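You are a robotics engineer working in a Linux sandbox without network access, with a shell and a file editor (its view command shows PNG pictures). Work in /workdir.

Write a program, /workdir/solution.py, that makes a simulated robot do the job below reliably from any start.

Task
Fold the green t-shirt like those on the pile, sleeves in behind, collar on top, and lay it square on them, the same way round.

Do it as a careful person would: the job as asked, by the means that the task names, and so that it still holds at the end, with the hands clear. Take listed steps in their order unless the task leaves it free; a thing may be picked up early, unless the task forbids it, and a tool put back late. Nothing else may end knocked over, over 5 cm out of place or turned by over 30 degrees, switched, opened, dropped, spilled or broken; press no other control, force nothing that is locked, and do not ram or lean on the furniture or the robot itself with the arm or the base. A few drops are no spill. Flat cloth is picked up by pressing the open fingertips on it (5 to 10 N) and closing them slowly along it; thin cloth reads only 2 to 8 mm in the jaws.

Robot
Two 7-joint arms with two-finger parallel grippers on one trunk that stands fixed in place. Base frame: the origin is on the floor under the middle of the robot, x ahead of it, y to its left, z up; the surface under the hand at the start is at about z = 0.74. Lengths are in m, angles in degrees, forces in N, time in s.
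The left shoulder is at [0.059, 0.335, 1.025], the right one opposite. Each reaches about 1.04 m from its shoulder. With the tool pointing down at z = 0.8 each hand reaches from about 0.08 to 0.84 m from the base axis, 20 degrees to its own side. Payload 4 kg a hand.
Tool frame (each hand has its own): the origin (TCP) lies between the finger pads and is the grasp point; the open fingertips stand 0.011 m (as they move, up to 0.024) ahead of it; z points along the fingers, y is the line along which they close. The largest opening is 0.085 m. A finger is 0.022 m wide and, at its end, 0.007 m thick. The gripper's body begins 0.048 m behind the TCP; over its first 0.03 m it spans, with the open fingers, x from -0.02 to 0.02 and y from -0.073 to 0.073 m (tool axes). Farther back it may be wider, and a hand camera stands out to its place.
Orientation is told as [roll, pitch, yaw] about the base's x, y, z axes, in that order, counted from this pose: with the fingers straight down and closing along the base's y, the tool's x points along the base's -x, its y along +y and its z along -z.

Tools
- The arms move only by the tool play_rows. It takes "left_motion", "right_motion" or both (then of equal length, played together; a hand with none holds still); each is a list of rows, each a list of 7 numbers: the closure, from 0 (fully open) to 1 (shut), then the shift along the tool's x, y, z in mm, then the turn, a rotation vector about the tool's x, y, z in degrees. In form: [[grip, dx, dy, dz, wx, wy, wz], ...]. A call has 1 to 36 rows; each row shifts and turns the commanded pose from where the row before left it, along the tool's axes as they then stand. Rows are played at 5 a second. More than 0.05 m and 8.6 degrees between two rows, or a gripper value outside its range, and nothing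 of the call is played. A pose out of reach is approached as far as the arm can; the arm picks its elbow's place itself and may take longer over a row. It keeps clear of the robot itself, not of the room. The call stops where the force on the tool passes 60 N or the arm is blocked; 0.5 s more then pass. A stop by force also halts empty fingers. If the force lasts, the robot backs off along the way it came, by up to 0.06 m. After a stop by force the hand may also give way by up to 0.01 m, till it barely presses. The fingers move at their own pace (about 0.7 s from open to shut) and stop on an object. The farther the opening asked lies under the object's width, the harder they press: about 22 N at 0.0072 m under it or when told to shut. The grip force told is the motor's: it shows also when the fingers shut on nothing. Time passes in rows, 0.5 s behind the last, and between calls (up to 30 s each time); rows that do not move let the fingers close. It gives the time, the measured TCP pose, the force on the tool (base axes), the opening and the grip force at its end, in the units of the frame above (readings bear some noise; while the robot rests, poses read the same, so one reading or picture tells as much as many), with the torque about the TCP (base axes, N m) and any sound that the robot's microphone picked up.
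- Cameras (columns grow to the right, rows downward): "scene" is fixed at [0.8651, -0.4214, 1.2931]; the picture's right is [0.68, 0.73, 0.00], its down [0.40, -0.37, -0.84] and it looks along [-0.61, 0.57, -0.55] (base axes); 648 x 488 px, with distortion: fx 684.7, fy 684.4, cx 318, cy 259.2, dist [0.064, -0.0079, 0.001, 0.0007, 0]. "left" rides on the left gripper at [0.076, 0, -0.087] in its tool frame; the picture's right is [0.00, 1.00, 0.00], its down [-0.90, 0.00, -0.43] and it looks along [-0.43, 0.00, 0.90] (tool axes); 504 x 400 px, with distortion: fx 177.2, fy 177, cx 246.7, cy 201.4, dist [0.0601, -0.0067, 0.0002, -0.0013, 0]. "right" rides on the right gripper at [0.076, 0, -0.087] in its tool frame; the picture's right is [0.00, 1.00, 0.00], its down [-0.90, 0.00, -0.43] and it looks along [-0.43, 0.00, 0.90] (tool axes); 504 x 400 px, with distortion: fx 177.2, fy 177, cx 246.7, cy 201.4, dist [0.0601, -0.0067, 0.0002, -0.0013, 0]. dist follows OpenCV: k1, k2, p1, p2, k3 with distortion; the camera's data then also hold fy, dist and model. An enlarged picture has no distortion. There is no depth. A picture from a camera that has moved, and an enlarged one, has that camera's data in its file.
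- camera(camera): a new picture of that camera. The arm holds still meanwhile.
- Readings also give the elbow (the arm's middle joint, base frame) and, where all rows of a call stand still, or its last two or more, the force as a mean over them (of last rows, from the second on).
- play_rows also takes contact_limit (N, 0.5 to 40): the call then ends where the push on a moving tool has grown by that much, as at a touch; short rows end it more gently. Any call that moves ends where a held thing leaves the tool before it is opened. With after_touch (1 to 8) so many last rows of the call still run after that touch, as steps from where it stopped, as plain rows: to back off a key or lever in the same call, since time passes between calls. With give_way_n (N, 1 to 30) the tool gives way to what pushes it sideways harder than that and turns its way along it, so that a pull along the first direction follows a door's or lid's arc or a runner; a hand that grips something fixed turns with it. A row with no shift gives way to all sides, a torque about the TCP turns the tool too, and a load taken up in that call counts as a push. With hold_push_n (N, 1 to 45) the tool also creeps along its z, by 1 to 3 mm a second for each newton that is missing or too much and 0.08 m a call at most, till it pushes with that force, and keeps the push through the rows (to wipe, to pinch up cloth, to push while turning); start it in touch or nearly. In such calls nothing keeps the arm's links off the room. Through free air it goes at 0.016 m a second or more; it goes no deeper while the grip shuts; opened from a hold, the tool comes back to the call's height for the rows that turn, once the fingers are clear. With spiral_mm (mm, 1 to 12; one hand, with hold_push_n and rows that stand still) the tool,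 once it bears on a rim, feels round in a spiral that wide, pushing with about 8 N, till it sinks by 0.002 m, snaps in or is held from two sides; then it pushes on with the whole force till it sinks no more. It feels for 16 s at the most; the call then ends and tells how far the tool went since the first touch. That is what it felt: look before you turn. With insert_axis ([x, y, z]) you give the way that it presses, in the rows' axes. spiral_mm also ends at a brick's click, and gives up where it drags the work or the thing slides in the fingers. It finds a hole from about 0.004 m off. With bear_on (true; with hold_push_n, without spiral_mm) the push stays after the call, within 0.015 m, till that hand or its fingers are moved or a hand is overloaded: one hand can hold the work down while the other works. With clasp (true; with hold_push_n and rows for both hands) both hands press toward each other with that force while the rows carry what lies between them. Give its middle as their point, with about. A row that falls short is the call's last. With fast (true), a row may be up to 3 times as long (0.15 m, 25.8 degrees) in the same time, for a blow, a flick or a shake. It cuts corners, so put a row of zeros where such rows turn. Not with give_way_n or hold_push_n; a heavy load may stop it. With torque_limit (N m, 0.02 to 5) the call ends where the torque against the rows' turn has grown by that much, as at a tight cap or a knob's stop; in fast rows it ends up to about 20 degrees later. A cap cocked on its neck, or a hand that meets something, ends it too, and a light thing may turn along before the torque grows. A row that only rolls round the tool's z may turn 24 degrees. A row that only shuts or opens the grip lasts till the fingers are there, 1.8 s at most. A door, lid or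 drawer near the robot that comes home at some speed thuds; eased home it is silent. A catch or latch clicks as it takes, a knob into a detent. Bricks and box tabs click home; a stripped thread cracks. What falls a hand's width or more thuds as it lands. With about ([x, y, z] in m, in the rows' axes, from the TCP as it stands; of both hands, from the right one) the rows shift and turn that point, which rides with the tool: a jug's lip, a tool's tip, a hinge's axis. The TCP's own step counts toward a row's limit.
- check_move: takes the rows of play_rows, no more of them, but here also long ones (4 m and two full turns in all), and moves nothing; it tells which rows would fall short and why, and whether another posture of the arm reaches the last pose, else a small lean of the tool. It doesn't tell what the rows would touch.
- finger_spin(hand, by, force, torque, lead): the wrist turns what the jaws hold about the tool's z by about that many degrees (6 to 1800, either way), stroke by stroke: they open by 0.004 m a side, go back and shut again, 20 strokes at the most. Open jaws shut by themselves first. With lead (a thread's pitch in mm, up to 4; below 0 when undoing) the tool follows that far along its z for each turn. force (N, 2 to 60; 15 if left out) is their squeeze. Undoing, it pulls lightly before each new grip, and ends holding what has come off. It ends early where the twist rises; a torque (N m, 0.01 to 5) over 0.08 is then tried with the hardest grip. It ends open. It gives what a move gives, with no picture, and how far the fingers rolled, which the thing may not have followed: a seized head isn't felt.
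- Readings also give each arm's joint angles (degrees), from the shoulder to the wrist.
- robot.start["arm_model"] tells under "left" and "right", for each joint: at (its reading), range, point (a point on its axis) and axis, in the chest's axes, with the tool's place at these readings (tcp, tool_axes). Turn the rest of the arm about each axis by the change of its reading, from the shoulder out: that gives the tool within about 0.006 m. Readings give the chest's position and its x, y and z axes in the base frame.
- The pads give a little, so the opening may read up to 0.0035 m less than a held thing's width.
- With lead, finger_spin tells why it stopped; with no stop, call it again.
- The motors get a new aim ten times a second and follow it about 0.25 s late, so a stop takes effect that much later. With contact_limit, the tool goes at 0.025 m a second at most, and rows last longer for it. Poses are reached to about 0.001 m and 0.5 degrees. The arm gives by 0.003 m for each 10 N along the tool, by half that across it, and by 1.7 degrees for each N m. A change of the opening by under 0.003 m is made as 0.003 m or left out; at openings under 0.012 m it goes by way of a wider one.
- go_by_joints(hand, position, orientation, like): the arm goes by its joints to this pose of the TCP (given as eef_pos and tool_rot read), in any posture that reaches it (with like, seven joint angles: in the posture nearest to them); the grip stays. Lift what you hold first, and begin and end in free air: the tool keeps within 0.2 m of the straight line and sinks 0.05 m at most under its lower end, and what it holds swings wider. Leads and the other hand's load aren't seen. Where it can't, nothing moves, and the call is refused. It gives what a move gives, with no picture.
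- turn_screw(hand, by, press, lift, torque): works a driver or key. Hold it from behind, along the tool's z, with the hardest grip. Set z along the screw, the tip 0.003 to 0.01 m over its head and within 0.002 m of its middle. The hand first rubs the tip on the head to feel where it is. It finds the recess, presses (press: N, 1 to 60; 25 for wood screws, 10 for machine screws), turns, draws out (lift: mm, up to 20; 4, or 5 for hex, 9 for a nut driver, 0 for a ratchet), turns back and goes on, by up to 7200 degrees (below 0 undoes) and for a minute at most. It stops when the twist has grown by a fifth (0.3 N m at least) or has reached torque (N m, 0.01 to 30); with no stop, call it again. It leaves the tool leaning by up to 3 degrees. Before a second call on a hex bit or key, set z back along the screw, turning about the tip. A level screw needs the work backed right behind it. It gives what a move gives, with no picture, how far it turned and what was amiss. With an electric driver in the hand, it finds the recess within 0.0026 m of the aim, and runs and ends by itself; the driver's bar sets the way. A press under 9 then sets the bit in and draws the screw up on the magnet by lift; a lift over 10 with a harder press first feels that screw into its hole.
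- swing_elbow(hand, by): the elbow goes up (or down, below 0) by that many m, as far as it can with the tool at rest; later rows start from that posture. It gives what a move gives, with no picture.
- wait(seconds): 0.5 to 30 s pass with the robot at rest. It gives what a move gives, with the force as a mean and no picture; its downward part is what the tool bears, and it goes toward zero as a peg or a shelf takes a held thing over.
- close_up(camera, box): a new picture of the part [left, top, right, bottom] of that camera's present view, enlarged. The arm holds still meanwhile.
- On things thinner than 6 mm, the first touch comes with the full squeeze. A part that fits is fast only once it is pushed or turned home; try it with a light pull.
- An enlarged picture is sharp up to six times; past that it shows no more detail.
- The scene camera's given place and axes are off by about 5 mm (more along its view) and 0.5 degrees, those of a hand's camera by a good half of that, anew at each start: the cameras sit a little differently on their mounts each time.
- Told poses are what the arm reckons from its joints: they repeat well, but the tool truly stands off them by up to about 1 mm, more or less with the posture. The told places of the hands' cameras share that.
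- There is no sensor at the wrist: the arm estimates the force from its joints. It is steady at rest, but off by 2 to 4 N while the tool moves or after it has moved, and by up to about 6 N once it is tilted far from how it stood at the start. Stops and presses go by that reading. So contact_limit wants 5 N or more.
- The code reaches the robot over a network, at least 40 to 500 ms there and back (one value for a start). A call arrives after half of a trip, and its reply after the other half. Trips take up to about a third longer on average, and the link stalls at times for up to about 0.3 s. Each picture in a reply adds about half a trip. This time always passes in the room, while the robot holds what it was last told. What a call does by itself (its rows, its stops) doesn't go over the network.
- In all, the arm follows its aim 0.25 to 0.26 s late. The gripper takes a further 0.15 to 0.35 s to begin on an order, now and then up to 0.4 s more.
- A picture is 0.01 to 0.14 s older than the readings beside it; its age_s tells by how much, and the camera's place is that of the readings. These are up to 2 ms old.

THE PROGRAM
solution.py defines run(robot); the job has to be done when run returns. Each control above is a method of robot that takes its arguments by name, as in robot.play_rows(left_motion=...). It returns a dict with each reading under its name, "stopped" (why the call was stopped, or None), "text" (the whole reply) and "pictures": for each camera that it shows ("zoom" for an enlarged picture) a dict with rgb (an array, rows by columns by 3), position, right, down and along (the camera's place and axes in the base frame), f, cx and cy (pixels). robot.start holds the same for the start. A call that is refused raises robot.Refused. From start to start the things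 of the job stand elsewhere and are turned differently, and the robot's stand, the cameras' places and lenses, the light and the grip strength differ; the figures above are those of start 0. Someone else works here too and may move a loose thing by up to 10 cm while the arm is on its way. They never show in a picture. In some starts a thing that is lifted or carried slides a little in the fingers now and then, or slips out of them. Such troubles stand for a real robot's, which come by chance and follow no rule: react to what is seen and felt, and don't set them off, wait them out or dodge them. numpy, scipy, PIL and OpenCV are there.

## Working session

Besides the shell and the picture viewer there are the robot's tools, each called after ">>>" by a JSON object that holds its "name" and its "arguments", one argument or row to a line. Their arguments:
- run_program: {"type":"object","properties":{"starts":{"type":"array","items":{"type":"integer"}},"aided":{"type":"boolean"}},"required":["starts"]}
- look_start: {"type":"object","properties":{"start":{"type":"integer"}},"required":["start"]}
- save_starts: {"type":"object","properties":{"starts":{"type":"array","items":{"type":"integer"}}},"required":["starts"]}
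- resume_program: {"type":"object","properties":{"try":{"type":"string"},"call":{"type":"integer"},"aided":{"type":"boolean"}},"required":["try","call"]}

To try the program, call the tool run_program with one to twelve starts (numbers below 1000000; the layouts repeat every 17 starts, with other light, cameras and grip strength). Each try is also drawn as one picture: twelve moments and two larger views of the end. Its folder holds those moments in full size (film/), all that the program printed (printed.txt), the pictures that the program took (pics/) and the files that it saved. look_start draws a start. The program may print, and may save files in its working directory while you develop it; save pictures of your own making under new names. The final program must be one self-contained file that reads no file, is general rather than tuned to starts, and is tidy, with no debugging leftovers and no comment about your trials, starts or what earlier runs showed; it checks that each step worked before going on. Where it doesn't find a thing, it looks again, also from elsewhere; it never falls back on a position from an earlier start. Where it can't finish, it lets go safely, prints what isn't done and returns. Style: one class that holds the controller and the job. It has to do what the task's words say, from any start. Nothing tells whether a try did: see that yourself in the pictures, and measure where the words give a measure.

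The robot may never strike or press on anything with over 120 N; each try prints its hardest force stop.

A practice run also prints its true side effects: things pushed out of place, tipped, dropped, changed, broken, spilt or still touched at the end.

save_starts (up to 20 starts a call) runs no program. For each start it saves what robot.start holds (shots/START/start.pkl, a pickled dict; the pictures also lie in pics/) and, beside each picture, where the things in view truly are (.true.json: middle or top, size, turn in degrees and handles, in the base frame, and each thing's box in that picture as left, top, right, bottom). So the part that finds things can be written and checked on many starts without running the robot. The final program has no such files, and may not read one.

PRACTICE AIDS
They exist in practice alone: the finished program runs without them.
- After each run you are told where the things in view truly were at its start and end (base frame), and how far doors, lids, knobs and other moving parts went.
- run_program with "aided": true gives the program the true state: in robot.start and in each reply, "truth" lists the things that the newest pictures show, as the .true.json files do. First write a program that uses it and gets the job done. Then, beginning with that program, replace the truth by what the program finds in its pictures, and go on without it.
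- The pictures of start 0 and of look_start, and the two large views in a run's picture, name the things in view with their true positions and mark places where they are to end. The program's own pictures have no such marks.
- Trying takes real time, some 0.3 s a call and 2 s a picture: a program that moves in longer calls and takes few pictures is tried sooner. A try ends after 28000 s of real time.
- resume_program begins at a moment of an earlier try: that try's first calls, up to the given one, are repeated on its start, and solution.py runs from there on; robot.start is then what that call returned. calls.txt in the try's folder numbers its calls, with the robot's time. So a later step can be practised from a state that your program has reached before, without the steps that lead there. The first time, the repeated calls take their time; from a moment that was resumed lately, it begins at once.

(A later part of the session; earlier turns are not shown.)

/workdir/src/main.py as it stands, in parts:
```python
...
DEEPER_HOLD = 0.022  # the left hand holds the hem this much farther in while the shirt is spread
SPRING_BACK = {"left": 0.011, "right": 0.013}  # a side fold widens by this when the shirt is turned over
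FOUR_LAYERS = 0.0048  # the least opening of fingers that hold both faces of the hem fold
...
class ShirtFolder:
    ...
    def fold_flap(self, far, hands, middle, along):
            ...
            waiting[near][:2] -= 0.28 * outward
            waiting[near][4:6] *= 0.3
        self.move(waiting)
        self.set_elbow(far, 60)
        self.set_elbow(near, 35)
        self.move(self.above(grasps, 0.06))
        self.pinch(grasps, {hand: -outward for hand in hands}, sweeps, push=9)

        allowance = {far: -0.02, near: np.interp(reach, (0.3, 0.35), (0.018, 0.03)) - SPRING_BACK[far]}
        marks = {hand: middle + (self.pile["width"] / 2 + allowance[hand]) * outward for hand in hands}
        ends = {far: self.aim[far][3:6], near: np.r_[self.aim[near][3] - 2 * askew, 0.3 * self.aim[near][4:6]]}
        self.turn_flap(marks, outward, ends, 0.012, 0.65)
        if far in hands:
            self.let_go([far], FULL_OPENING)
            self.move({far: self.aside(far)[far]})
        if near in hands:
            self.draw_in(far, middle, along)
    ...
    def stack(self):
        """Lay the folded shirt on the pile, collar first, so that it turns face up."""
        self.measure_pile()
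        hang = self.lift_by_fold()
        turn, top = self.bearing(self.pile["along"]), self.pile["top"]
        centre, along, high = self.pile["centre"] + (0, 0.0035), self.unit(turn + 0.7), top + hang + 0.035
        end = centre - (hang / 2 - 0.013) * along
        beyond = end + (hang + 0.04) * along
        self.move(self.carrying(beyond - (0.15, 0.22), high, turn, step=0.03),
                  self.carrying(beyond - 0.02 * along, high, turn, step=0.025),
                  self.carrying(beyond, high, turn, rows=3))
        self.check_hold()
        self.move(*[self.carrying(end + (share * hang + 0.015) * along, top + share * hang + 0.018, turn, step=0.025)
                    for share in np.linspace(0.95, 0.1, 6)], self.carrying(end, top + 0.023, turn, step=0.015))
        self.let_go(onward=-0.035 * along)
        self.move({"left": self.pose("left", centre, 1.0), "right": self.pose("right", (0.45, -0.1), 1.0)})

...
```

```bash
cd /workdir; sed -n 283,572p src/main.py
```

```text
            centre = np.mean([self.aim[hand][:3] for hand in HANDS], axis=0)
            if any(map(self.holds, HANDS)) and centre[2] > TABLE + 0.04:
                places = {hand: self.aim[hand][:2] - centre[:2] + self.middle for hand in HANDS}
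                self.move(*[{hand: self.pose(hand, places[hand], z) for hand in HANDS}
                            for z in (centre[2] + 0.01, TABLE + 0.04)])
        with suppress(RuntimeError, self.robot.Refused):
            self.let_go()

    # ------------------------------------------------------------------ eyes

    def picture(self, hand):
        picture = self.robot.camera(camera=hand)["pictures"][hand]
        error = self.turned(self.camera_error[hand], self.aim[hand][3])
        return {**picture, "position": picture["position"] - np.r_[error, 0]}

    @staticmethod
    def top_view(pictures, z):
        """The plane at height z seen from above, in colours relative to the table's white.
        Each cell comes from the nearest camera that sees it past the fingers; unseen ones are 0."""
        view = np.zeros(GRID_X.shape + (3,), np.float32)
        nearest = np.full(GRID_X.shape, np.inf)
        for picture in pictures:
            rgb = cv2.GaussianBlur(np.asarray(picture["rgb"], np.float32), (0, 0), 0.8)
            brightness = rgb.sum(axis=2)
            rgb /= np.median(rgb[brightness >= np.percentile(brightness, 85)], axis=0)
            rays = np.dstack([GRID_X, GRID_Y, np.full_like(GRID_X, z)]) - picture["position"]
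            depth = np.maximum(rays @ picture["along"], 1e-3)
            x, y = rays @ picture["right"] / depth, rays @ picture["down"] / depth
            k1, k2, p1, p2, k3 = picture.get("dist", np.zeros(5))
            r2 = np.minimum(x * x + y * y, 4.0)
            scale = 1 + k1 * r2 + k2 * r2 ** 2 + k3 * r2 ** 3
            across = picture["f"] * (x * scale + 2 * p1 * x * y + p2 * (r2 + 2 * x * x))
            down = picture.get("fy", picture["f"]) * (y * scale + p1 * (r2 + 2 * y * y) + 2 * p2 * x * y)
            column, row = across + picture["cx"], down + picture["cy"]
            seen = (column > 1) & (column < rgb.shape[1] - 2) & (row > 1) & (row < rgb.shape[0] - 2)
            seen &= (r2 < 3.6) & (down < 0.6 * np.abs(across))
            distance = np.where(seen, np.linalg.norm(rays[..., :2], axis=2), np.inf)
            better = distance < nearest
            view[better] = cv2.remap(rgb, column.astype(np.float32), row.astype(np.float32), cv2.INTER_LINEAR)[better]
            nearest[better] = distance[better]
        return view

    @staticmethod
    def green(view):
        red, green, blue = np.moveaxis(view, 2, 0)
        mask = (green - red > 0.09 * (green + red + 0.25)) & (green > blue) & (green > 0.12)
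        return cv2.morphologyEx(mask.astype(np.uint8), cv2.MORPH_OPEN, np.ones((3, 3), np.uint8))

    def garments(self, view):
        """The filled masks of the green things in view."""
        mask = cv2.morphologyEx(self.green(view), cv2.MORPH_CLOSE, np.ones((3, 3), np.uint8))
        contours, _ = cv2.findContours(mask, cv2.RETR_EXTERNAL, cv2.CHAIN_APPROX_NONE)
        return [cv2.drawContours(np.zeros_like(mask), [contour], 0, 1, -1) > 0
                for contour in contours if cv2.contourArea(contour) * CELL ** 2 > 0.008]

    def garment_at(self, view, xy):
        """The mask of the green thing that lies most about that place."""
        near = np.hypot(GRID_X - xy[0], GRID_Y - xy[1]) < 0.2
        found = [mask for mask in self.garments(view) if (mask & near).any()]
        if not found:
            raise LookupError("no shirt is in sight")
        return max(found, key=lambda mask: (mask & near).sum())

    @staticmethod
    def points(mask):
        return np.column_stack([GRID_X[mask], GRID_Y[mask]])

    @staticmethod
    def corner(points, direction):
        """The tip of the shape in that direction."""
        reach = points @ (np.asarray(direction) / np.linalg.norm(direction))
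        return points[reach > reach.max() - 0.002].mean(axis=0)

    def sides(self, points, first, last):
        """A long shape's middle line (a point on it, its direction) and width between two values of x."""
        xs = np.arange(first, last, 0.01)
        slices = [points[np.abs(points[:, 0] - x) < CELL, 1] for x in xs]
        if len(xs) < 3 or min(map(len, slices)) == 0:
            raise RuntimeError("the shirt has not the shape it should have")
        left, right = np.array([[ys.max(), ys.min()] for ys in slices]).T
        slope, offset = np.polyfit(xs, (left + right) / 2, 1)
        along = self.unit(self.bearing((1, slope)))
        return np.array([xs.mean(), offset + slope * xs.mean()]), along, np.median(left - right) * along[0] + CELL

    def edge_at(self, points, middle, along, aside=0.0):
        """How far the shape reaches along that direction, in a lane that far left of its middle."""
        lane = np.abs((points - middle) @ self.turned(along, 90) - aside) < 0.012
        if not lane.any():
            raise RuntimeError("the shirt has not the shape it should have")
        return ((points[lane] - middle) @ along).max()

    def body(self):
        """The middle line and width of the laid-out shirt between its sleeves and its hem."""
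        collar = self.shirt[:, 0].min()
        return self.sides(self.shirt, collar + 0.32, collar + 0.54)

    def sleeve_tip(self, outward, along):
        return self.corner(self.shirt[self.shirt[:, 0] < self.shirt[:, 0].min() + 0.25], outward - 0.45 * along)

    def outline(self, points):
        """A folded shirt's centre, direction, length and width."""
        middle, along, width = self.sides(points, points[:, 0].min() + 0.04, points[:, 0].max() - 0.07)
        reach = (points - middle) @ along
        near, far = np.percentile(reach, 0.5) - CELL, reach.max()
        return {"centre": middle + (near + far) / 2 * along, "along": along, "length": far - near, "width": width}

    def print_centre(self, view, mask):
        """The middle of the light print on a shirt."""
        inside = cv2.erode(mask.astype(np.uint8), np.ones((15, 15), np.uint8)) > 0
        light = inside & (view[..., 0] > 0.2 + np.median(view[mask, 0]))
        if light.sum() * CELL ** 2 < 0.0005:
            raise LookupError("no printed front shows on top of the pile")
        return self.points(light).mean(axis=0)

    def survey(self, xy, hands=HANDS):
        """Pictures from the hands, each high up to its own side of that place."""
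        self.move({hand: self.pose(hand, xy + LOOK_ASIDE * self.unit(90 * SIDE[hand]), LOOK_HEIGHT, 90 * SIDE[hand],
                                   grip=1.0) for hand in hands})
        for hand in hands:
            self.set_elbow(hand)
        return [self.picture(hand) for hand in hands]

    def picture_over(self, xy):
        self.move({"left": self.pose("left", (xy[0] - 0.045, xy[1]), LOOK_HEIGHT, 180, grip=1.0)})
        return self.picture("left")

    @staticmethod
    def seek(look, xy):
        """What that look finds about xy. Where it finds nothing, it is repeated from elsewhere."""
        for shift in ((0, 0), (0.06, -0.04)):
            with suppress(LookupError):
                return look(np.add(xy, shift))
        return look(np.add(xy, (-0.04, -0.08)))

    def shirt_in(self, pictures, xy, z=TABLE + 0.006):
        view = self.top_view(pictures, z)
        view[GRID_Y > self.left_limit - 0.008] = 0
        return self.points(self.garment_at(view, xy))

    def look_at_shirt(self, xy=None, z=TABLE + 0.006):
        xy = (self.collar_x + 0.3, self.middle[1]) if xy is None else xy
        self.shirt = self.seek(lambda place: self.shirt_in(self.survey(place), xy, z), xy)

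    def look_at_table(self, xy):
        """Find the shirt, the pile, the table's edges and the free room between the pile and other things."""
        pictures = self.survey(xy)
        centre = self.points(self.garment_at(self.top_view(pictures, TABLE), xy)).mean(axis=0)
        view = self.top_view(pictures + [self.picture_over(centre + (0, 0.3))], TABLE + 0.006)
        found = sorted(self.garments(view), key=np.count_nonzero)[-2:]
        if len(found) < 2:
            raise LookupError("the shirt and the pile are not both in sight")
        shirt, pile = sorted(found, key=lambda mask: GRID_Y[mask].mean())
        self.shirt, self.pile = self.points(shirt), {"centre": self.points(pile).mean(axis=0)}
        centre, xs = self.shirt.mean(axis=0), GRID_X[:, 0]

        lane = np.abs(GRID_Y[0] - centre[1]) < 0.15
        bare = (view.min(axis=2) > 0.55) & (view.min(axis=2) > 0.8 * view.max(axis=2))
        edge = xs[((bare | shirt)[:, lane].mean(axis=1) < 0.5) & (xs < centre[0])].max(initial=xs[0])
        light = np.median(view[:, lane].mean(axis=2), axis=1)
        self.wall = xs[3:-3][np.argmax((light[:-6] - light[6:]) * (xs[3:-3] > self.shirt[:, 0].max()))]
        self.collar_x = max(edge, 0.265)

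        covered = cv2.dilate(shirt.astype(np.uint8), np.ones((9, 9), np.uint8)) > 0
        clutter = (~bare & ~covered & view.any(axis=2)).astype(np.uint8)
        clutter = cv2.morphologyEx(clutter, cv2.MORPH_OPEN, np.ones((7, 7), np.uint8)) > 0
        beside = (GRID_X > self.collar_x + 0.06) & (GRID_X < self.collar_x + 0.25) & (GRID_Y < centre[1])
        left = self.left_limit = np.percentile(GRID_Y[pile], 0.5)
        right = self.right_limit = GRID_Y[clutter & beside].max(initial=left - SLEEVE_SPAN - 0.1)
        self.middle = np.array([max(edge + 0.26, 0.53),
                                min((left + right) / 2 - 0.015, left - SLEEVE_SPAN / 2 - 0.045)])

    def look_at_pile(self, xy):
        """Measure the pile's outline, and its height from how its print shifts between two places of the camera."""
        pictures, marks = [], []
        for aside in (-0.12, 0.0):
            pictures.append(self.picture_over(xy + (0, aside)))
            view = self.top_view(pictures[-1:], TABLE)
            mask = self.garment_at(view, xy + (0, 0.05))
            xy = self.points(mask).mean(axis=0)
            marks.append(self.print_centre(view, mask))
        base = np.subtract(pictures[1]["position"], pictures[0]["position"])[:2]
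        shift = (marks[0] - marks[1]) @ base / (base @ base)
        height = (pictures[1]["position"][2] - TABLE) * shift / (1 + shift)
        mask = self.garment_at(self.top_view(pictures[-1:], TABLE + 0.85 * height), xy)
        self.pile = {**self.outline(self.points(mask)), "top": TABLE + height}

    def find_things(self):
        self.seek(self.look_at_table, (0.52, 0.0))

    def calibrate_cameras(self):
        """A hand's camera sits a little off its told place. Turning it on the spot shows how far."""
        xy = self.shirt.mean(axis=0)
        spots = {hand: xy + (0, (LOOK_ASIDE - CAMERA_OUT) * SIDE[hand]) for hand in HANDS}
        pictures = dict(zip(HANDS, self.survey(xy)))
        self.move({hand: self.pose(hand, spots[hand] - (CAMERA_OUT, 0), LOOK_HEIGHT, 180 * SIDE[hand])
                   for hand in HANDS})
        for hand, (x, y) in spots.items():
            patch = np.ix_(np.abs(GRID_X[:, 0] - x) < 0.2, np.abs(GRID_Y[0] - y) < 0.2)
            views = [self.top_view([picture], TABLE + 0.006)[patch] for picture in (pictures[hand], self.picture(hand))]
            before, after = (np.maximum(view[..., 1] - view[..., 0], 0) / (view.sum(axis=2) + 0.25) for view in views)
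            _, match, _, peak = cv2.minMaxLoc(cv2.matchTemplate(before, after[12:-12, 12:-12], cv2.TM_CCOEFF_NORMED))
            if match > 0.8:
                self.camera_error[hand] = self.turned(np.subtract(peak[::-1], 12) * CELL, -45 * SIDE[hand]) / np.sqrt(2)
        self.find_things()

    def measure_pile(self):
        self.seek(self.look_at_pile, self.pile["centre"])

    # ------------------------------------------------------------------ turning and spreading

    def hem_corners(self, shirt):
        return np.array([self.corner(shirt, (1, SIDE[hand])) for hand in HANDS])

    def reach_for_hem(self, yaws):
        """Bring the hands over the shirt's far corners. Gives the grasps once a look finds them still there."""
        for _ in range(3):
            corners = self.hem_corners(self.shirt)
            turn = self.bearing(corners[0] - corners[1]) - 90
            grasps = {hand: self.grasp(hand, corner - self.turned((0.014, 0.02 * SIDE[hand]), turn), turn, 0.045,
                                       yaw=yaws[hand]) for hand, corner in zip(HANDS, corners)}
            self.move({hand: self.pose(hand, pose, TABLE + 0.2, pose[3], grip=1.0) for hand, pose in grasps.items()})
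            with suppress(LookupError):
                seen = self.shirt_in([self.picture(hand) for hand in HANDS], self.shirt.mean(axis=0))
                if np.abs(self.hem_corners(seen) - corners).max() < 0.03:
                    return grasps
            self.find_things()
        raise RuntimeError("the shirt's hem is not where it was seen")

    def heap_y(self):
        """Where the hanging shirt is let down between its two quarter turns."""
        return max(-0.135, self.right_limit + 0.15)

    def quarter_turn(self):
        """Hang the shirt from its hem corners and set it down with the hem toward the left."""
        yaws = {"left": 270, "right": -90}
        grasps = self.reach_for_hem(yaws)
        self.move(self.above(grasps, 0.12, rows=3))
        self.pinch(grasps, {hand: -self.unit(45 * SIDE[hand]) for hand in HANDS})
        first = (self.aim["left"][1] + self.aim["right"][1]) / 2
        x, y = self.middle[0], self.heap_y()
        top, span = TABLE + SHIRT_LENGTH + 0.01, HEM_SPAN - 0.02
        self.move(self.shifted(HANDS, (0, 0, 0.05), step=0.02), self.pair((TURN_X, first), 1.08, 0, span - 0.01, yaws),
                  *[self.pair((TURN_X, first + share * (y + 0.15 - first)), top, -90 * share, span, yaws)
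                    for share in np.linspace(0, 1, 7)])
        self.check_hold()
        ways = [self.pair((x, y + shift), TABLE + height, -90, span, yaws)
                for shift, height in ((0.13, 0.6), (0.0, 0.46), (0.02, 0.2), (0.2, 0.025), (0.23, 0.012))]
        for way in ways[-2:]:
            way["right"][4:6] = 15 * self.unit(55)
        self.move(*ways)
        self.let_go()
        self.look_at_shirt((x, y + 0.12))

    def spread(self):
        """Take the hem corners with the other hands, turn on, and lay the shirt out with its collar near."""
        corners = {hand: self.corner(self.shirt, (-0.7 * SIDE[hand], 1)) for hand in HANDS}
        if abs(np.linalg.norm(corners["left"] - corners["right"]) - HEM_SPAN) > 0.1:
            raise RuntimeError("the hem's corners do not lie free")
        grasps = {"left": self.grasp("left", corners["left"] + (0.015, -0.014), 15, 0.045, yaw=285),
                  "right": self.grasp("right", corners["right"] + (-0.016, -0.014), 145, 0.045)}
        yaws = {hand: grasps[hand][3] - 90 for hand in HANDS}
        self.move({"left": self.pose("left", grasps["left"][:2] + (0, 0.1), 0.95, 200),
                   "right": self.pose("right", (0.65, grasps["right"][1] - 0.2), 0.95, -120)}, self.above(grasps, 0.1))
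        self.pinch(grasps, {"left": self.unit(-45), "right": self.unit(-135)})
        span = np.linalg.norm(self.aim["left"][:2] - self.aim["right"][:2]) + 0.005
        top, y, high = TABLE + SHIRT_LENGTH + 0.021, self.middle[1], np.array([TURN_X, 0.03])
        ways = [self.pair((TURN_X, self.heap_y() + shift), TABLE + height, 90, span - 0.01, yaws)
                for shift, height in ((0.03, 0.3), (0.0, 0.46), (0.0, 0.66))]
        for way in ways:
            way["left"][4:6] = 30 * self.unit(-70)
        self.move(self.shifted(HANDS, (0, 0, 0.05), step=0.02), *ways)
        self.check_hold()
        near, hem = self.collar_x - 0.065, self.collar_x + 0.625
        turning = [self.pair(high + share * ((0.5, y) - high), top, 90 - 90 * share, span - 0.01, yaws)
                   for share in np.linspace(0, 1, 7)]
        turning += [self.pair((near + 0.05, y), top + 0.02, 0, span, yaws, step=0.035),
                    self.pair((near - 0.008, y), top + 0.02, 0, span, yaws, rows=4)]
        laying = [self.pair((x, y), TABLE + height, 0, span, yaws) for x, height in
                  ((near + 0.03, 0.595), (hem - 0.31, 0.3), (hem - 0.045, 0.04), (hem, 0.015))]
        for way in turning + laying:
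            way["left"][2 if way["left"][2] > TABLE + 0.1 else 0] -= DEEPER_HOLD
        self.move(*turning)
        self.check_hold()
        self.move(*laying)
        self.check_hold()
        self.let_go()
        self.look_at_shirt()
        if abs(self.body()[2] - HEM_SPAN) > 0.07 or abs(np.ptp(self.shirt[:, 0]) - SHIRT_LENGTH) > 0.1:
            raise RuntimeError("the shirt does not lie spread out")
```

```bash
cd /workdir; cat dev/final.py; cat dev/wid.py; ls; cd dev; python3 wid.py 063
```

```text
"""final.py RUN [RUN..]: last picture over the pile, with the bare pile's outline (white) from the picture before."""
import sys; sys.path[:0]=['/workdir/dev','/workdir/src']
from view import *
import glob, json, os, re
def pics(run):
    out=[]
    for f in sorted(glob.glob(f'{run}/pics/*_left.json')):
        j=json.load(open(f)); j=j.get('camera',j)
        p={k:(np.array(v,float) if isinstance(v,list) else v) for k,v in j.items()}; p['rgb']=cv2.imread(f[:-4]+'png')[...,::-1]; p['name']=os.path.basename(f)
        out.append(p)
    return out
def mask(im):
    im=cv2.GaussianBlur(im.astype('f4'),(0,0),1.5); w=np.percentile(im.reshape(-1,3),93,axis=0); b,g,r=np.moveaxis(im/w,2,0)
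    m=((g-r>0.09*(g+r+0.25))&(g>b)).astype('u1'); c,_=cv2.findContours(m,cv2.RETR_EXTERNAL,cv2.CHAIN_APPROX_NONE)
    return max(c,key=cv2.contourArea)
if __name__=='__main__':
    runs=[r for a in sys.argv[1:] for r in sorted(glob.glob(f'/workdir/runs/{a}*'))]
    ims=[]; res=0.0011
    for r in runs:
        P=[p for p in pics(r) if 'dist' in p]; last=P[-1]; c=last['position'][:2]+(-0.031,0)
        if not glob.glob(r+'/v9_left.pkl') and glob.glob(r+'/log.txt') and 'Traceback' in open(r+'/log.txt').read(): continue
        prev=[p for p in P[:-1] if np.linalg.norm(p['position']-last['position'])<0.05]
        if not prev: print(r,'no pile picture'); continue
        kw=dict(xr=(c[0]-0.23,c[0]+0.23),yr=(c[1]-0.2,c[1]+0.2),res=res,grid=False)
        a=ortho(prev[-1],0.774,**kw); b=ortho(last,0.795,**kw); ca,cb=mask(a),mask(b)
        b=np.clip((b/np.percentile(b,95))**0.7*240,0,255).astype('u1')
        cv2.drawContours(b,[ca],0,(255,255,255),1)
        (x,y),(w,h),t=cv2.minAreaRect(ca)
        if t>45: t-=90
        if t<-45: t+=90
        R=np.array([[np.cos(np.radians(t)),np.sin(np.radians(t))],[-np.sin(np.radians(t)),np.cos(np.radians(t))]])
        A=(ca[:,0]-(x,y))@R.T*res*1000; B=(cb[:,0]-(x,y))@R.T*res*1000
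        d=[A[:,0].min()-B[:,0].min(),B[:,0].max()-A[:,0].max(),A[:,1].min()-B[:,1].min(),B[:,1].max()-A[:,1].max()]
        txt='L%+d R%+d far%+d near%+d'%tuple(d); txt2='%dx%d (%dx%d)'%(*np.ptp(B,axis=0),*np.ptp(A,axis=0))
        name=os.path.basename(r); print(name,txt,txt2)
        for i,s in enumerate((name+' '+txt2,txt)): cv2.putText(b,s,(3,14+i*395),0,.45,(0,0,255),1,cv2.LINE_AA)
        ims.append(b[:415,:360])
    cols=4 if len(ims)>6 or len(ims)==4 else min(3,len(ims))
    if len(ims)>8: cols=(len(ims)+1)//2; ims=[cv2.resize(i,None,fx=260/360*6/cols if cols>4 else 1,fy=260/360*6/cols,interpolation=cv2.INTER_AREA) for i in ims]
    while len(ims)%cols: ims.append(ims[0]*0)
    cv2.imwrite('/workdir/pics/f.png',np.vstack([np.hstack(ims[k:k+cols]) for k in range(0,len(ims),cols)]))
"""wid.py RUN..: widths through the stages, from the plain pictures"""
from reg import *
import pickle
def widths(p,m,al,us,from_far=False):
    u=(p-m)@al; v=(p-m)@k.turned(al,90); u=u-u.min()
    return np.array([[v[np.abs(u-x)<.012].max(),v[np.abs(u-x)<.012].min()] for x in us])*1000
def one(r):
    P=load(r); prs=pairs(P); area=lambda pr:(pr[0]['position'][:2]+pr[1]['position'][:2])/2
    last=P[-1]; over=[p for p in P if p['hand']=='left' and p['n']>prs[-1][1]['n'] and abs(p['position'][2]-1.257)<.02]
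    if len(over)<5: return
    bare=over[-3]; pc0=bare['position'][:2]+(-0.031,0)
    pm=k.points(k.garment_at(k.top_view([bare],.774),pc0)); pile=k.outline(pm); pc,pa=pile['centre'],pile['along']; k.left_limit=pm[:,1].min()
    c=area(prs[-1]); same=[p for p in prs if np.linalg.norm(area(p)-c)<.003 and p[0]['n']>45]
    sp=k.shirt=k.shirt_in(list(same[-3]),c); m,al,w=k.body(); ac=k.turned(al,90); reach=[((sp-m)@(s*ac)).max()*1000 for s in (1,-1)]
    st=k.shirt_in(list(same[-1]),c); S=widths(st,m,al,(.08,.14,.2,.28,.35,.45,.56))
    p=k.shirt_in([over[0]],c-(.1,0),TABLE+.015); o=k.outline(p); K=widths(p,o['centre'],o['along'],(.08,.14,.2,.3))
    f=k.points(k.garment_at(k.top_view([last],.792),pc)); F=widths(f,pc,pa,(.03,.1,.17,.24,.3)); v=(f-pc)@k.turned(pa,90)*1000; u=(f-pc)@pa*1000
    d=dict(pw=pile['width']*1000,pmax=np.ptp((pm-pc)@k.turned(pa,90))*1000,plen=np.ptp((pm-pc)@pa)*1000,bw=w*1000,rl=reach[0],rr=reach[1],L=v.max(),R=-v.min(),W=np.ptp(v),len=np.ptp(u),pl=o['length']*1000,px=pc[0]*10,py=pc[1]*10,far=u.max(),near=-u.min())
    for n,A in (('s',S),('k',K),('f',F)):
        for i,(a,b) in enumerate(A): d['%s%d'%(n,i)]=a-b; d['%sl%d'%(n,i)]=a; d['%sr%d'%(n,i)]=-b
    return d
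if __name__=='__main__':
    D={}
    for r in [r for a in sys.argv[1:] for r in sorted(glob.glob(f'/workdir/runs/{a}*'))]:
        try: d=one(r)
        except Exception as e: print(r,repr(e)); continue
        if d: D[r.split('/')[-1].replace('start','')]=d
    pickle.dump(D,open('/tmp/wid.pkl','wb')); keys='pw rl rr s0 s1 s2 s3 s4 s5 s6 k0 k1 k2 k3 f4 f3 f2 f1 f0 L R W pl len far near'.split()
    print(' '*7,*['%4s'%x for x in keys])
    if len(D)<=12:
        for n,d in D.items(): print(n,*['%4d'%d[x] for x in keys])
    for a in sys.argv[1:]:
        print('mean',a[:3][1:],*['%4d'%np.mean([d[x] for n,d in D.items() if n.startswith(a[:3])]) for x in keys])
    print('sd     ',*['%4d'%np.std([d[x] for d in D.values()]).round() for x in keys])
dev
pics
runs
shots
solution.py
src
start0
          pw   rl   rr   s0   s1   s2   s3   s4   s5   s6   k0   k1   k2   k3   f4   f3   f2   f1   f0    L    R    W   pl  len  far near
063_199  273  283  301  245  252  252  252  255  251  242  242  254  256  264  292  294  288  272  258  150  147  297  330  357  176  181
063_200  271  305  324  244  248  248  246  246  244  236  248  252  250  258  270  280  280  268  260  140  141  282  331  369  184  185
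063_201  271  302  343  250  250  246  248  246  244  228  250  250  253  257  286  296  284  270  258  144  152  296  338  373  186  187
063_202  273  289  294  244  248  250  250  250  244  228  244  250  252  264  298  300  282  274  264  155  146  302  339  372  177  194
063_203  273  306  342  251  250  247  245  242  244  238  250  248  250  246  300  308  282  264  254  151  156  308  344  376  185  191
063_204  273  303  293  242  249  250  254  252  250  236  240  252  259  265  284  294  288  274  270  148  145  294  332  362  186  176
063_205  269  303  305  246  258  260  264  264  258  246  242  250  258  268  288  306  294  278  264  157  149  307  336  369  189  180
063_206  269  304  337  242  246  246  244  240  236  232  241  250  250  260  274  288  282  266  254  147  143  290  331  370  181  189
063_207  273  304  291  240  246  246  248  252  252  248  240  250  262  272  276  287  282  272  261  154  138  292  328  353  171  182
063_208  271  305  297  248  248  243  246  249  248  240  240  242  241  254  268  271  266  258  258  138  133  271  330  363  180  183
063_209  273  288  313  255  261  260  253  249  245  240  246  252  250  252  276  282  282  268  256  143  145  289  337  373  184  189
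063_210  275  314  315  260  262  260  260  262  256  244  250  252  258  268  280  288  276  268  264  146  141  288  332  356  172  184
mean 63  272  300  313  247  251  251  251  251  247  238  244  250  253  261  282  291  282  269  260  148  145  293  334  366  181  185
sd         2    9   18    6    5    6    6    7    6    6    4    3    5    7   10   10    7    5    4    6    6   10    5    7    5    5
```

```bash
cd /workdir; sed -i 's/SPRING_BACK = {"left": 0.011, "right": 0.013}/SPRING_BACK = {"left": 0.014, "right": 0.016}/; s/allowance = {far: -0.02, near/allowance = {far: -0.022, near/; s/self.pile\["centre"\] + (0, 0.0035)/self.pile["centre"] + (0, 0.002)/' src/main.py; diff src/main.py src/main_063.py; cp src/main.py solution.py; cp src/main.py src/main_064.py; python3 -c "import solution"
```

```text
28c28
< SPRING_BACK = {"left": 0.014, "right": 0.016}  # a side fold widens by this when the shirt is turned over
---
> SPRING_BACK = {"left": 0.011, "right": 0.013}  # a side fold widens by this when the shirt is turned over
630c630
<         allowance = {far: -0.022, near: np.interp(reach, (0.3, 0.35), (0.018, 0.03)) - SPRING_BACK[far]}
---
>         allowance = {far: -0.02, near: np.interp(reach, (0.3, 0.35), (0.018, 0.03)) - SPRING_BACK[far]}
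772c772
<         centre, along, high = self.pile["centre"] + (0, 0.002), self.unit(turn + 0.7), top + hang + 0.035
---
>         centre, along, high = self.pile["centre"] + (0, 0.0035), self.unit(turn + 0.7), top + hang + 0.035
```

>>> {"name": "run_program", "arguments": {
  "starts": [211,212,213,214,215,216,217,218,219,220,221,222]
}}

```text
start 211: the program ran to its end; ended at 270 s after 109 calls; force stops 0; side effects: none; picture: runs/064_start211/film.png
truly, at the start (base frame, m): green t-shirt middle [0.538, -0.135, 0.753], its own corners (two of the hem, then the upper outer ends) [[0.718, -0.372, 0.742], [0.747, 0.051, 0.741], [0.43, 0.129, 0.75], [0.414, -0.359, 0.778]], the middle of its top edge [0.402, -0.115, 0.742], 46% lying open; small martini glass middle [0.667, -0.495, 0.796], turned 90.0 degrees; folded green t-shirt middle [0.523, 0.326, 0.769], turned -89.0 degrees; folded green t-shirt middle [0.541, 0.331, 0.749], turned -91.0 degrees; napkin middle [0.479, -0.595, 0.74], its own corners [[0.345, -0.459, 0.741], [0.341, -0.719, 0.742], [0.604, -0.726, 0.741], [0.608, -0.466, 0.741]], 100% lying open
truly, at the end (base frame, m): green t-shirt middle [0.505, 0.328, 0.795], its own corners (two of the hem, then the upper outer ends) [[0.627, 0.398, 0.781], [0.647, 0.283, 0.781], [0.565, 0.326, 0.789], [0.583, 0.347, 0.798]], the middle of its top edge [0.677, 0.335, 0.781], 27% lying open; folded green t-shirt middle [0.523, 0.326, 0.769], turned -89.0 degrees; folded green t-shirt middle [0.541, 0.331, 0.749], turned -91.0 degrees
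The shirt lies folded on the pile.

start 212: the program ran to its end; ended at 282 s after 132 calls; force stops 0; side effects: none; picture: runs/064_start212/film.png
truly, at the start (base frame, m): green t-shirt middle [0.42, 0.023, 0.753], its own corners (two of the hem, then the upper outer ends) [[0.624, -0.194, 0.742], [0.606, 0.226, 0.741], [0.285, 0.273, 0.75], [0.32, -0.213, 0.778]], the middle of its top edge [0.283, 0.028, 0.742], 45% lying open; folded green t-shirt middle [0.415, 0.482, 0.769], turned -89.0 degrees; folded green t-shirt middle [0.433, 0.488, 0.749], turned -91.0 degrees; small martini glass middle [0.567, -0.345, 0.796], turned 90.0 degrees; laundry basket middle [0.78, 0.49, 0.777], turned -90.0 degrees; carafe stopper middle [0.56, -0.418, 0.758], turned 90.0 degrees
truly, at the end (base frame, m): green t-shirt middle [0.393, 0.477, 0.793], its own corners (two of the hem, then the upper outer ends) [[0.535, 0.533, 0.781], [0.525, 0.408, 0.788], [0.481, 0.509, 0.796], [0.467, 0.447, 0.797]], the middle of its top edge [0.577, 0.488, 0.781], 27% lying open; small martini glass middle [0.567, -0.345, 0.796], turned 90.0 degrees; folded green t-shirt middle [0.415, 0.482, 0.769], turned -89.0 degrees; folded green t-shirt middle [0.433, 0.488, 0.749], turned -91.0 degrees
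The shirt lies folded on the pile.

start 213: the program ran to its end; ended at 303 s after 126 calls; force stops 0; side effects: none; picture: runs/064_start213/film.png
truly, at the start (base frame, m): green t-shirt middle [0.485, -0.132, 0.753], its own corners (two of the hem, then the upper outer ends) [[0.673, -0.363, 0.742], [0.688, 0.06, 0.741], [0.368, 0.127, 0.751], [0.368, -0.361, 0.777]], the middle of its top edge [0.349, -0.117, 0.742], 45% lying open; small martini glass middle [0.617, -0.495, 0.796], turned 90.0 degrees; carafe stopper middle [0.61, -0.568, 0.758], turned 90.0 degrees; napkin middle [0.429, -0.595, 0.74], its own corners [[0.295, -0.459, 0.741], [0.291, -0.719, 0.742], [0.554, -0.726, 0.741], [0.558, -0.466, 0.741]], 100% lying open; folded green t-shirt middle [0.474, 0.332, 0.769], turned -88.0 degrees; small holder middle [0.61, -0.596, 0.746], turned -90.0 degrees; folded green t-shirt middle [0.491, 0.338, 0.749], turned -90.0 degrees; atomiser cap middle [0.61, -0.622, 0.764], turned 90.0 degrees
truly, at the end (base frame, m): green t-shirt middle [0.452, 0.329, 0.793], its own corners (two of the hem, then the upper outer ends) [[0.565, 0.365, 0.785], [0.581, 0.273, 0.781], [0.525, 0.273, 0.792], [0.553, 0.326, 0.802]], the middle of its top edge [0.636, 0.346, 0.781], 28% lying open; folded green t-shirt middle [0.474, 0.332, 0.769], turned -88.0 degrees; folded green t-shirt middle [0.491, 0.338, 0.749], turned -90.0 degrees
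The shirt lies folded on the pile.

start 214: the program ran to its end; ended at 323 s after 123 calls; force stops 0; side effects: none; picture: runs/064_start214/film.png
truly, at the start (base frame, m): green t-shirt middle [0.399, 0.082, 0.753], its own corners (two of the hem, then the upper outer ends) [[0.594, -0.144, 0.742], [0.594, 0.277, 0.741], [0.276, 0.338, 0.75], [0.289, -0.15, 0.777]], the middle of its top edge [0.263, 0.093, 0.742], 45% lying open; folded green t-shirt middle [0.423, 0.526, 0.769], turned -89.0 degrees; folded green t-shirt middle [0.44, 0.531, 0.749], turned -91.0 degrees; small martini glass middle [0.567, -0.295, 0.796], turned 90.0 degrees; carafe stopper middle [0.56, -0.368, 0.758], turned 90.0 degrees; laundry basket middle [0.78, 0.54, 0.777], turned -90.0 degrees
truly, at the end (base frame, m): green t-shirt middle [0.399, 0.524, 0.795], its own corners (two of the hem, then the upper outer ends) [[0.47, 0.585, 0.789], [0.529, 0.457, 0.781], [0.488, 0.544, 0.789], [0.483, 0.577, 0.801]], the middle of its top edge [0.589, 0.523, 0.781], 28% lying open; small martini glass middle [0.567, -0.295, 0.796], turned 90.0 degrees; folded green t-shirt middle [0.423, 0.526, 0.769], turned -89.0 degrees; napkin middle [0.379, -0.395, 0.74], its own corners [[0.245, -0.259, 0.741], [0.241, -0.519, 0.742], [0.504, -0.526, 0.741], [0.508, -0.266, 0.741]], 100% lying open; folded green t-shirt middle [0.44, 0.531, 0.749], turned -91.0 degrees
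The shirt lies folded on the pile.

start 215: the program ran to its end; ended at 267 s after 115 calls; force stops 0; side effects: none; picture: runs/064_start215/film.png
truly, at the start (base frame, m): green t-shirt middle [0.539, -0.054, 0.753], its own corners (two of the hem, then the upper outer ends) [[0.74, -0.274, 0.742], [0.728, 0.147, 0.741], [0.408, 0.199, 0.75], [0.435, -0.289, 0.777]], the middle of its top edge [0.402, -0.046, 0.742], 45% lying open; folded green t-shirt middle [0.523, 0.424, 0.769], turned -86.0 degrees; folded green t-shirt middle [0.539, 0.433, 0.749], turned -89.0 degrees; small martini glass middle [0.667, -0.395, 0.796], turned 90.0 degrees; carafe stopper middle [0.66, -0.468, 0.758], turned 90.0 degrees; napkin middle [0.478, -0.495, 0.74], its own corners [[0.345, -0.359, 0.741], [0.341, -0.619, 0.742], [0.604, -0.626, 0.741], [0.608, -0.366, 0.741]], 100% lying open; small holder middle [0.66, -0.496, 0.746], turned -90.0 degrees; atomiser cap middle [0.66, -0.522, 0.764], turned 90.0 degrees
truly, at the end (base frame, m): green t-shirt middle [0.496, 0.427, 0.794], its own corners (two of the hem, then the upper outer ends) [[0.62, 0.509, 0.786], [0.635, 0.387, 0.781], [0.585, 0.422, 0.797], [0.584, 0.44, 0.803]], the middle of its top edge [0.671, 0.424, 0.781], 27% lying open; folded green t-shirt middle [0.525, 0.429, 0.769], turned -87.0 degrees; folded green t-shirt middle [0.54, 0.434, 0.749], turned -89.0 degrees; small martini glass middle [0.667, -0.395, 0.796], turned 90.0 degrees
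The shirt lies folded on the pile.

start 216: the program ran to its end; ended at 269 s after 110 calls; force stops 0; side effects: none; picture: runs/064_start216/film.png
truly, at the start (base frame, m): green t-shirt middle [0.556, 0.074, 0.753], its own corners (two of the hem, then the upper outer ends) [[0.743, -0.158, 0.742], [0.757, 0.263, 0.741], [0.44, 0.333, 0.751], [0.438, -0.154, 0.778]], the middle of its top edge [0.42, 0.09, 0.742], 45% lying open; small martini glass middle [0.667, -0.295, 0.796], turned 90.0 degrees; carafe stopper middle [0.66, -0.368, 0.758], turned 90.0 degrees; napkin middle [0.479, -0.395, 0.74], its own corners [[0.345, -0.259, 0.741], [0.341, -0.519, 0.742], [0.604, -0.526, 0.741], [0.608, -0.266, 0.741]], 100% lying open; folded green t-shirt middle [0.523, 0.526, 0.769], turned -89.0 degrees; small holder middle [0.66, -0.396, 0.746], turned -90.0 degrees; atomiser cap middle [0.66, -0.422, 0.764], turned 90.0 degrees; folded green t-shirt middle [0.54, 0.531, 0.749], turned -91.0 degrees
truly, at the end (base frame, m): green t-shirt middle [0.507, 0.524, 0.793], its own corners (two of the hem, then the upper outer ends) [[0.635, 0.597, 0.781], [0.656, 0.465, 0.789], [0.595, 0.535, 0.784], [0.597, 0.559, 0.784]], the middle of its top edge [0.684, 0.505, 0.781], 28% lying open; small martini glass middle [0.667, -0.295, 0.796], turned 90.0 degrees; folded green t-shirt middle [0.523, 0.526, 0.769], turned -89.0 degrees; napkin middle [0.479, -0.395, 0.74], its own corners [[0.345, -0.259, 0.741], [0.341, -0.519, 0.742], [0.604, -0.526, 0.741], [0.608, -0.266, 0.741]], 100% lying open; folded green t-shirt middle [0.54, 0.531, 0.749], turned -91.0 degrees; carafe stopper middle [0.66, -0.368, 0.758], turned 90.0 degrees
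The shirt lies folded on the pile.

start 217: the program ran to its end; ended at 340 s after 122 calls; force stops 0; side effects: none; picture: runs/064_start217/film.png
truly, at the start (base frame, m): green t-shirt middle [0.404, 0.051, 0.753], its own corners (two of the hem, then the upper outer ends) [[0.599, -0.174, 0.742], [0.599, 0.246, 0.741], [0.279, 0.305, 0.752], [0.294, -0.182, 0.776]], the middle of its top edge [0.267, 0.061, 0.743], 45% lying open; small martini glass middle [0.567, -0.345, 0.796], turned 90.0 degrees; folded green t-shirt middle [0.424, 0.476, 0.769], turned -89.0 degrees; folded green t-shirt middle [0.441, 0.481, 0.749], turned -91.0 degrees; carafe stopper middle [0.56, -0.418, 0.758], turned 90.0 degrees; small holder middle [0.56, -0.446, 0.746], turned -90.0 degrees; atomiser cap middle [0.56, -0.472, 0.764], turned 90.0 degrees; napkin middle [0.378, -0.445, 0.74], its own corners [[0.245, -0.309, 0.741], [0.241, -0.569, 0.742], [0.504, -0.576, 0.741], [0.508, -0.316, 0.741]], 100% lying open
truly, at the end (base frame, m): green t-shirt middle [0.407, 0.466, 0.794], its own corners (two of the hem, then the upper outer ends) [[0.51, 0.528, 0.783], [0.543, 0.396, 0.781], [0.491, 0.346, 0.801], [0.507, 0.455, 0.798]], the middle of its top edge [0.596, 0.462, 0.781], 28% lying open; folded green t-shirt middle [0.423, 0.476, 0.769], turned -89.0 degrees; folded green t-shirt middle [0.441, 0.481, 0.749], turned -91.0 degrees
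The shirt lies folded on the pile.

start 218: the program ran to its end; ended at 288 s after 130 calls; force stops 0; side effects: none; picture: runs/064_start218/film.png
truly, at the start (base frame, m): green t-shirt middle [0.414, 0.036, 0.753], its own corners (two of the hem, then the upper outer ends) [[0.634, -0.165, 0.742], [0.584, 0.253, 0.741], [0.26, 0.276, 0.75], [0.332, -0.208, 0.778]], the middle of its top edge [0.276, 0.031, 0.742], 45% lying open; small martini glass middle [0.567, -0.295, 0.796], turned 90.0 degrees; folded green t-shirt middle [0.424, 0.526, 0.769], turned -89.0 degrees; folded green t-shirt middle [0.441, 0.531, 0.749], turned -91.0 degrees; carafe stopper middle [0.56, -0.368, 0.758], turned 90.0 degrees; napkin middle [0.378, -0.395, 0.74], its own corners [[0.245, -0.259, 0.741], [0.241, -0.519, 0.742], [0.504, -0.526, 0.741], [0.508, -0.266, 0.741]], 100% lying open; small holder middle [0.56, -0.396, 0.746], turned -90.0 degrees
truly, at the end (base frame, m): green t-shirt middle [0.406, 0.525, 0.794], its own corners (two of the hem, then the upper outer ends) [[0.527, 0.583, 0.785], [0.52, 0.469, 0.782], [0.444, 0.502, 0.8], [0.484, 0.535, 0.796]], the middle of its top edge [0.594, 0.529, 0.781], 28% lying open; small martini glass middle [0.567, -0.295, 0.796], turned 90.0 degrees; folded green t-shirt middle [0.423, 0.526, 0.769], turned -89.0 degrees; napkin middle [0.378, -0.395, 0.74], its own corners [[0.245, -0.259, 0.741], [0.241, -0.519, 0.742], [0.504, -0.526, 0.741], [0.508, -0.266, 0.741]], 100% lying open; folded green t-shirt middle [0.441, 0.531, 0.749], turned -91.0 degrees
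The shirt lies folded on the pile.

start 219: the program ran to its end; ended at 285 s after 116 calls; force stops 0; side effects: none; picture: runs/064_start219/film.png
truly, at the start (base frame, m): green t-shirt middle [0.453, -0.142, 0.753], its own corners (two of the hem, then the upper outer ends) [[0.653, -0.363, 0.742], [0.644, 0.058, 0.741], [0.324, 0.112, 0.75], [0.348, -0.376, 0.777]], the middle of its top edge [0.317, -0.133, 0.742], 45% lying open; small martini glass middle [0.567, -0.495, 0.796], turned 90.0 degrees; carafe stopper middle [0.56, -0.568, 0.758], turned 90.0 degrees; small holder middle [0.56, -0.596, 0.746], turned -90.0 degrees; atomiser cap middle [0.56, -0.622, 0.764], turned 90.0 degrees; napkin middle [0.379, -0.595, 0.74], its own corners [[0.245, -0.459, 0.741], [0.241, -0.719, 0.742], [0.504, -0.726, 0.741], [0.508, -0.466, 0.741]], 100% lying open; folded green t-shirt middle [0.421, 0.33, 0.769], turned -89.0 degrees; copper cup middle [0.567, -0.696, 0.761], turned 90.0 degrees; folded green t-shirt middle [0.438, 0.335, 0.749], turned -92.0 degrees
truly, at the end (base frame, m): green t-shirt middle [0.402, 0.33, 0.794], its own corners (two of the hem, then the upper outer ends) [[0.512, 0.395, 0.784], [0.533, 0.272, 0.785], [0.432, 0.349, 0.795], [0.478, 0.324, 0.788]], the middle of its top edge [0.599, 0.328, 0.781], 29% lying open; folded green t-shirt middle [0.421, 0.33, 0.769], turned -89.0 degrees; folded green t-shirt middle [0.438, 0.335, 0.749], turned -92.0 degrees
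The shirt lies folded on the pile.

start 220: the program ran to its end; ended at 191 s after 77 calls; force stops 0; side effects: none; picture: runs/064_start220/film.png
truly, at the start (base frame, m): green t-shirt middle [0.404, 0.101, 0.753], its own corners (two of the hem, then the upper outer ends) [[0.599, -0.124, 0.742], [0.599, 0.296, 0.741], [0.279, 0.355, 0.752], [0.294, -0.132, 0.776]], the middle of its top edge [0.267, 0.112, 0.743], 45% lying open; small martini glass middle [0.567, -0.295, 0.796], turned 90.0 degrees; folded green t-shirt middle [0.415, 0.533, 0.769], turned -89.0 degrees; folded green t-shirt middle [0.432, 0.538, 0.749], turned -92.0 degrees; carafe stopper middle [0.56, -0.368, 0.758], turned 90.0 degrees; small holder middle [0.56, -0.396, 0.746], turned -90.0 degrees; atomiser cap middle [0.56, -0.422, 0.764], turned 90.0 degrees; napkin middle [0.379, -0.395, 0.74], its own corners [[0.245, -0.259, 0.741], [0.241, -0.519, 0.742], [0.504, -0.526, 0.741], [0.508, -0.266, 0.741]], 100% lying open; laundry basket middle [0.78, 0.54, 0.777], turned -90.0 degrees; copper cup middle [0.567, -0.496, 0.761], turned 90.0 degrees
truly, at the end (base frame, m): green t-shirt middle [0.58, -0.005, 0.746], its own corners (two of the hem, then the upper outer ends) [[0.837, 0.035, 0.752], [0.878, -0.18, 0.76], [0.413, -0.247, 0.741], [0.365, 0.037, 0.762]], the middle of its top edge [0.28, 0.043, 0.742], 65% lying open; small martini glass middle [0.567, -0.295, 0.796], turned 90.0 degrees; napkin middle [0.379, -0.395, 0.74], its own corners [[0.245, -0.259, 0.741], [0.241, -0.519, 0.742], [0.504, -0.526, 0.741], [0.508, -0.266, 0.741]], 100% lying open; carafe stopper middle [0.56, -0.368, 0.758], turned 90.0 degrees; small holder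 middle [0.56, -0.396, 0.746], turned -90.0 degrees; atomiser cap middle [0.56, -0.422, 0.764], turned 90.0 degrees; copper cup middle [0.567, -0.496, 0.761], turned 90.0 degrees
Stopped: stopped in row 1 (left hand): the held thing left the tool; the commanded pose is now the measured one. Not done: folding its sides in, folding its hem up, laying it on the pile, having it square on the pile.

start 221: the program ran to its end; ended at 275 s after 123 calls; force stops 0; side effects: none; picture: runs/064_start221/film.png
truly, at the start (base frame, m): green t-shirt middle [0.545, -0.055, 0.753], its own corners (two of the hem, then the upper outer ends) [[0.748, -0.272, 0.742], [0.734, 0.151, 0.741], [0.41, 0.195, 0.751], [0.444, -0.291, 0.777]], the middle of its top edge [0.408, -0.049, 0.742], 45% lying open; small martini glass middle [0.667, -0.395, 0.796], turned 90.0 degrees; carafe stopper middle [0.66, -0.468, 0.758], turned 90.0 degrees; folded green t-shirt middle [0.523, 0.426, 0.769], turned -89.0 degrees; napkin middle [0.479, -0.495, 0.74], its own corners [[0.345, -0.359, 0.741], [0.341, -0.619, 0.742], [0.604, -0.626, 0.741], [0.608, -0.366, 0.741]], 100% lying open; folded green t-shirt middle [0.541, 0.431, 0.749], turned -91.0 degrees; small holder middle [0.66, -0.496, 0.746], turned -90.0 degrees
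truly, at the end (base frame, m): green t-shirt middle [0.508, 0.42, 0.794], its own corners (two of the hem, then the upper outer ends) [[0.63, 0.481, 0.796], [0.645, 0.362, 0.786], [0.596, 0.414, 0.804], [0.593, 0.418, 0.809]], the middle of its top edge [0.674, 0.42, 0.782], 27% lying open; folded green t-shirt middle [0.523, 0.426, 0.769], turned -89.0 degrees; folded green t-shirt middle [0.541, 0.431, 0.749], turned -91.0 degrees; small martini glass middle [0.667, -0.395, 0.796], turned 90.0 degrees
The shirt lies folded on the pile.

start 222: the program ran to its end; ended at 278 s after 114 calls; force stops 0; side effects: none; picture: runs/064_start222/film.png
truly, at the start (base frame, m): green t-shirt middle [0.415, -0.084, 0.753], its own corners (two of the hem, then the upper outer ends) [[0.589, -0.326, 0.742], [0.628, 0.093, 0.741], [0.315, 0.182, 0.75], [0.284, -0.305, 0.777]], the middle of its top edge [0.281, -0.06, 0.742], 45% lying open; folded green t-shirt middle [0.423, 0.376, 0.769], turned -89.0 degrees; folded green t-shirt middle [0.441, 0.381, 0.749], turned -91.0 degrees; small martini glass middle [0.567, -0.445, 0.796], turned 90.0 degrees; laundry basket middle [0.78, 0.39, 0.777], turned -90.0 degrees
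truly, at the end (base frame, m): green t-shirt middle [0.41, 0.371, 0.795], its own corners (two of the hem, then the upper outer ends) [[0.525, 0.436, 0.781], [0.526, 0.283, 0.781], [0.517, 0.378, 0.781], [0.514, 0.376, 0.799]], the middle of its top edge [0.606, 0.371, 0.781], 29% lying open; folded green t-shirt middle [0.423, 0.376, 0.769], turned -89.0 degrees; folded green t-shirt middle [0.441, 0.381, 0.749], turned -91.0 degrees; small martini glass middle [0.567, -0.445, 0.796], turned 90.0 degrees
The shirt lies folded on the pile.
```

```bash
cd /workdir; python3 dev/final.py 064; cd dev; python3 wid.py 064; tail -22 ../runs/064_start220/calls.txt | cut -c1-260
```

```text
064_start211 L+2 R-2 far-4 near+5 274x349 (274x348)
064_start212 L-5 R+5 far+1 near+13 278x366 (278x352)
064_start213 L+0 R-6 far+1 near+20 268x372 (275x350)
064_start214 L+0 R+13 far+0 near+16 291x371 (278x354)
064_start215 L+3 R+0 far-7 near+14 282x360 (279x353)
064_start216 L+5 R+12 far+1 near+8 294x361 (276x351)
064_start217 L-2 R+11 far+11 near+5 287x370 (278x353)
064_start218 L+4 R-1 far+7 near+6 280x366 (277x352)
064_start219 L+5 R+0 far+16 near+15 283x384 (278x352)
064_start220 L+0 R-8 far+0 near+0 183x462 (191x462)
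064_start221 L+0 R+6 far-6 near+2 280x344 (274x348)
064_start222 L+0 R+13 far+16 near+14 293x386 (280x355)
          pw   rl   rr   s0   s1   s2   s3   s4   s5   s6   k0   k1   k2   k3   f4   f3   f2   f1   f0    L    R    W   pl  len  far near
064_211  267  295  342  242  241  238  235  237  236  230  240  244  244  248  270  274  270  258  256  141  134  275  325  348  168  179
064_212  273  305  306  230  236  240  248  248  246  238  230  238  246  260  268  279  268  262  256  133  145  279  333  367  176  190
064_213  271  296  299  232  236  234  242  248  248  234  228  232  240  256  268  266  260  260  258  138  130  269  335  369  175  194
064_214  273  307  320  238  246  244  242  244  239  234  245  250  252  259  286  290  280  268  260  140  153  293  336  371  177  193
064_215  271  288  292  246  250  249  248  249  243  236  248  250  258  268  280  278  280  268  259  142  141  283  331  361  169  191
064_216  271  312  298  236  242  240  242  240  232  226  232  246  248  256  284  284  282  260  258  144  151  295  337  361  176  185
064_217  273  297  322  234  235  237  240  243  238  226  241  248  245  255  282  284  280  268  258  136  149  285  335  371  185  185
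064_218  271  298  298  240  248  250  252  256  254  246  244  250  257  272  274  280  277  266  264  144  136  280  333  366  182  183
064_219  275  292  331  238  240  246  250  252  240  220  253  254  256  263  280  280  272  266  262  145  139  284  337  384  191  192
064_221  269  299  290  242  248  252  256  258  254  250  232  240  246  254  268  280  274  262  260  137  143  280  326  344  167  176
064_222  277  296  301  244  248  246  244  242  238  234  250  252  252  252  290  292  282  268  258  140  153  294  346  386  193  193
mean 64  272  299  309  238  243  243  245  247  242  234  240  246  249  258  277  281  275  264  259  140  143  283  334  366  178  187
sd         3    6   16    5    5    6    6    6    7    8    8    7    6    7    8    7    7    4    2    3    7    8    5   12    8    6
56 138.9 s play_rows
57 140.7 s play_rows
58 145.4 s play_rows
59 147.2 s play_rows
60 149.2 s play_rows
61 152.3 s play_rows
62 156.1 s go_by_joints
63 156.2 s camera
64 159.3 s play_rows
65 160.8 s play_rows
66 165.1 s play_rows
67 168.8 s go_by_joints
68 168.9 s camera
69 169.3 s camera
70 172.9 s play_rows
71 178.5 s go_by_joints
72 181.6 s go_by_joints
73 183.6 s play_rows
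74 184.9 s play_rows
75 187.3 s play_rows
76 188.8 s play_rows
77 190.7 s play_rows
```

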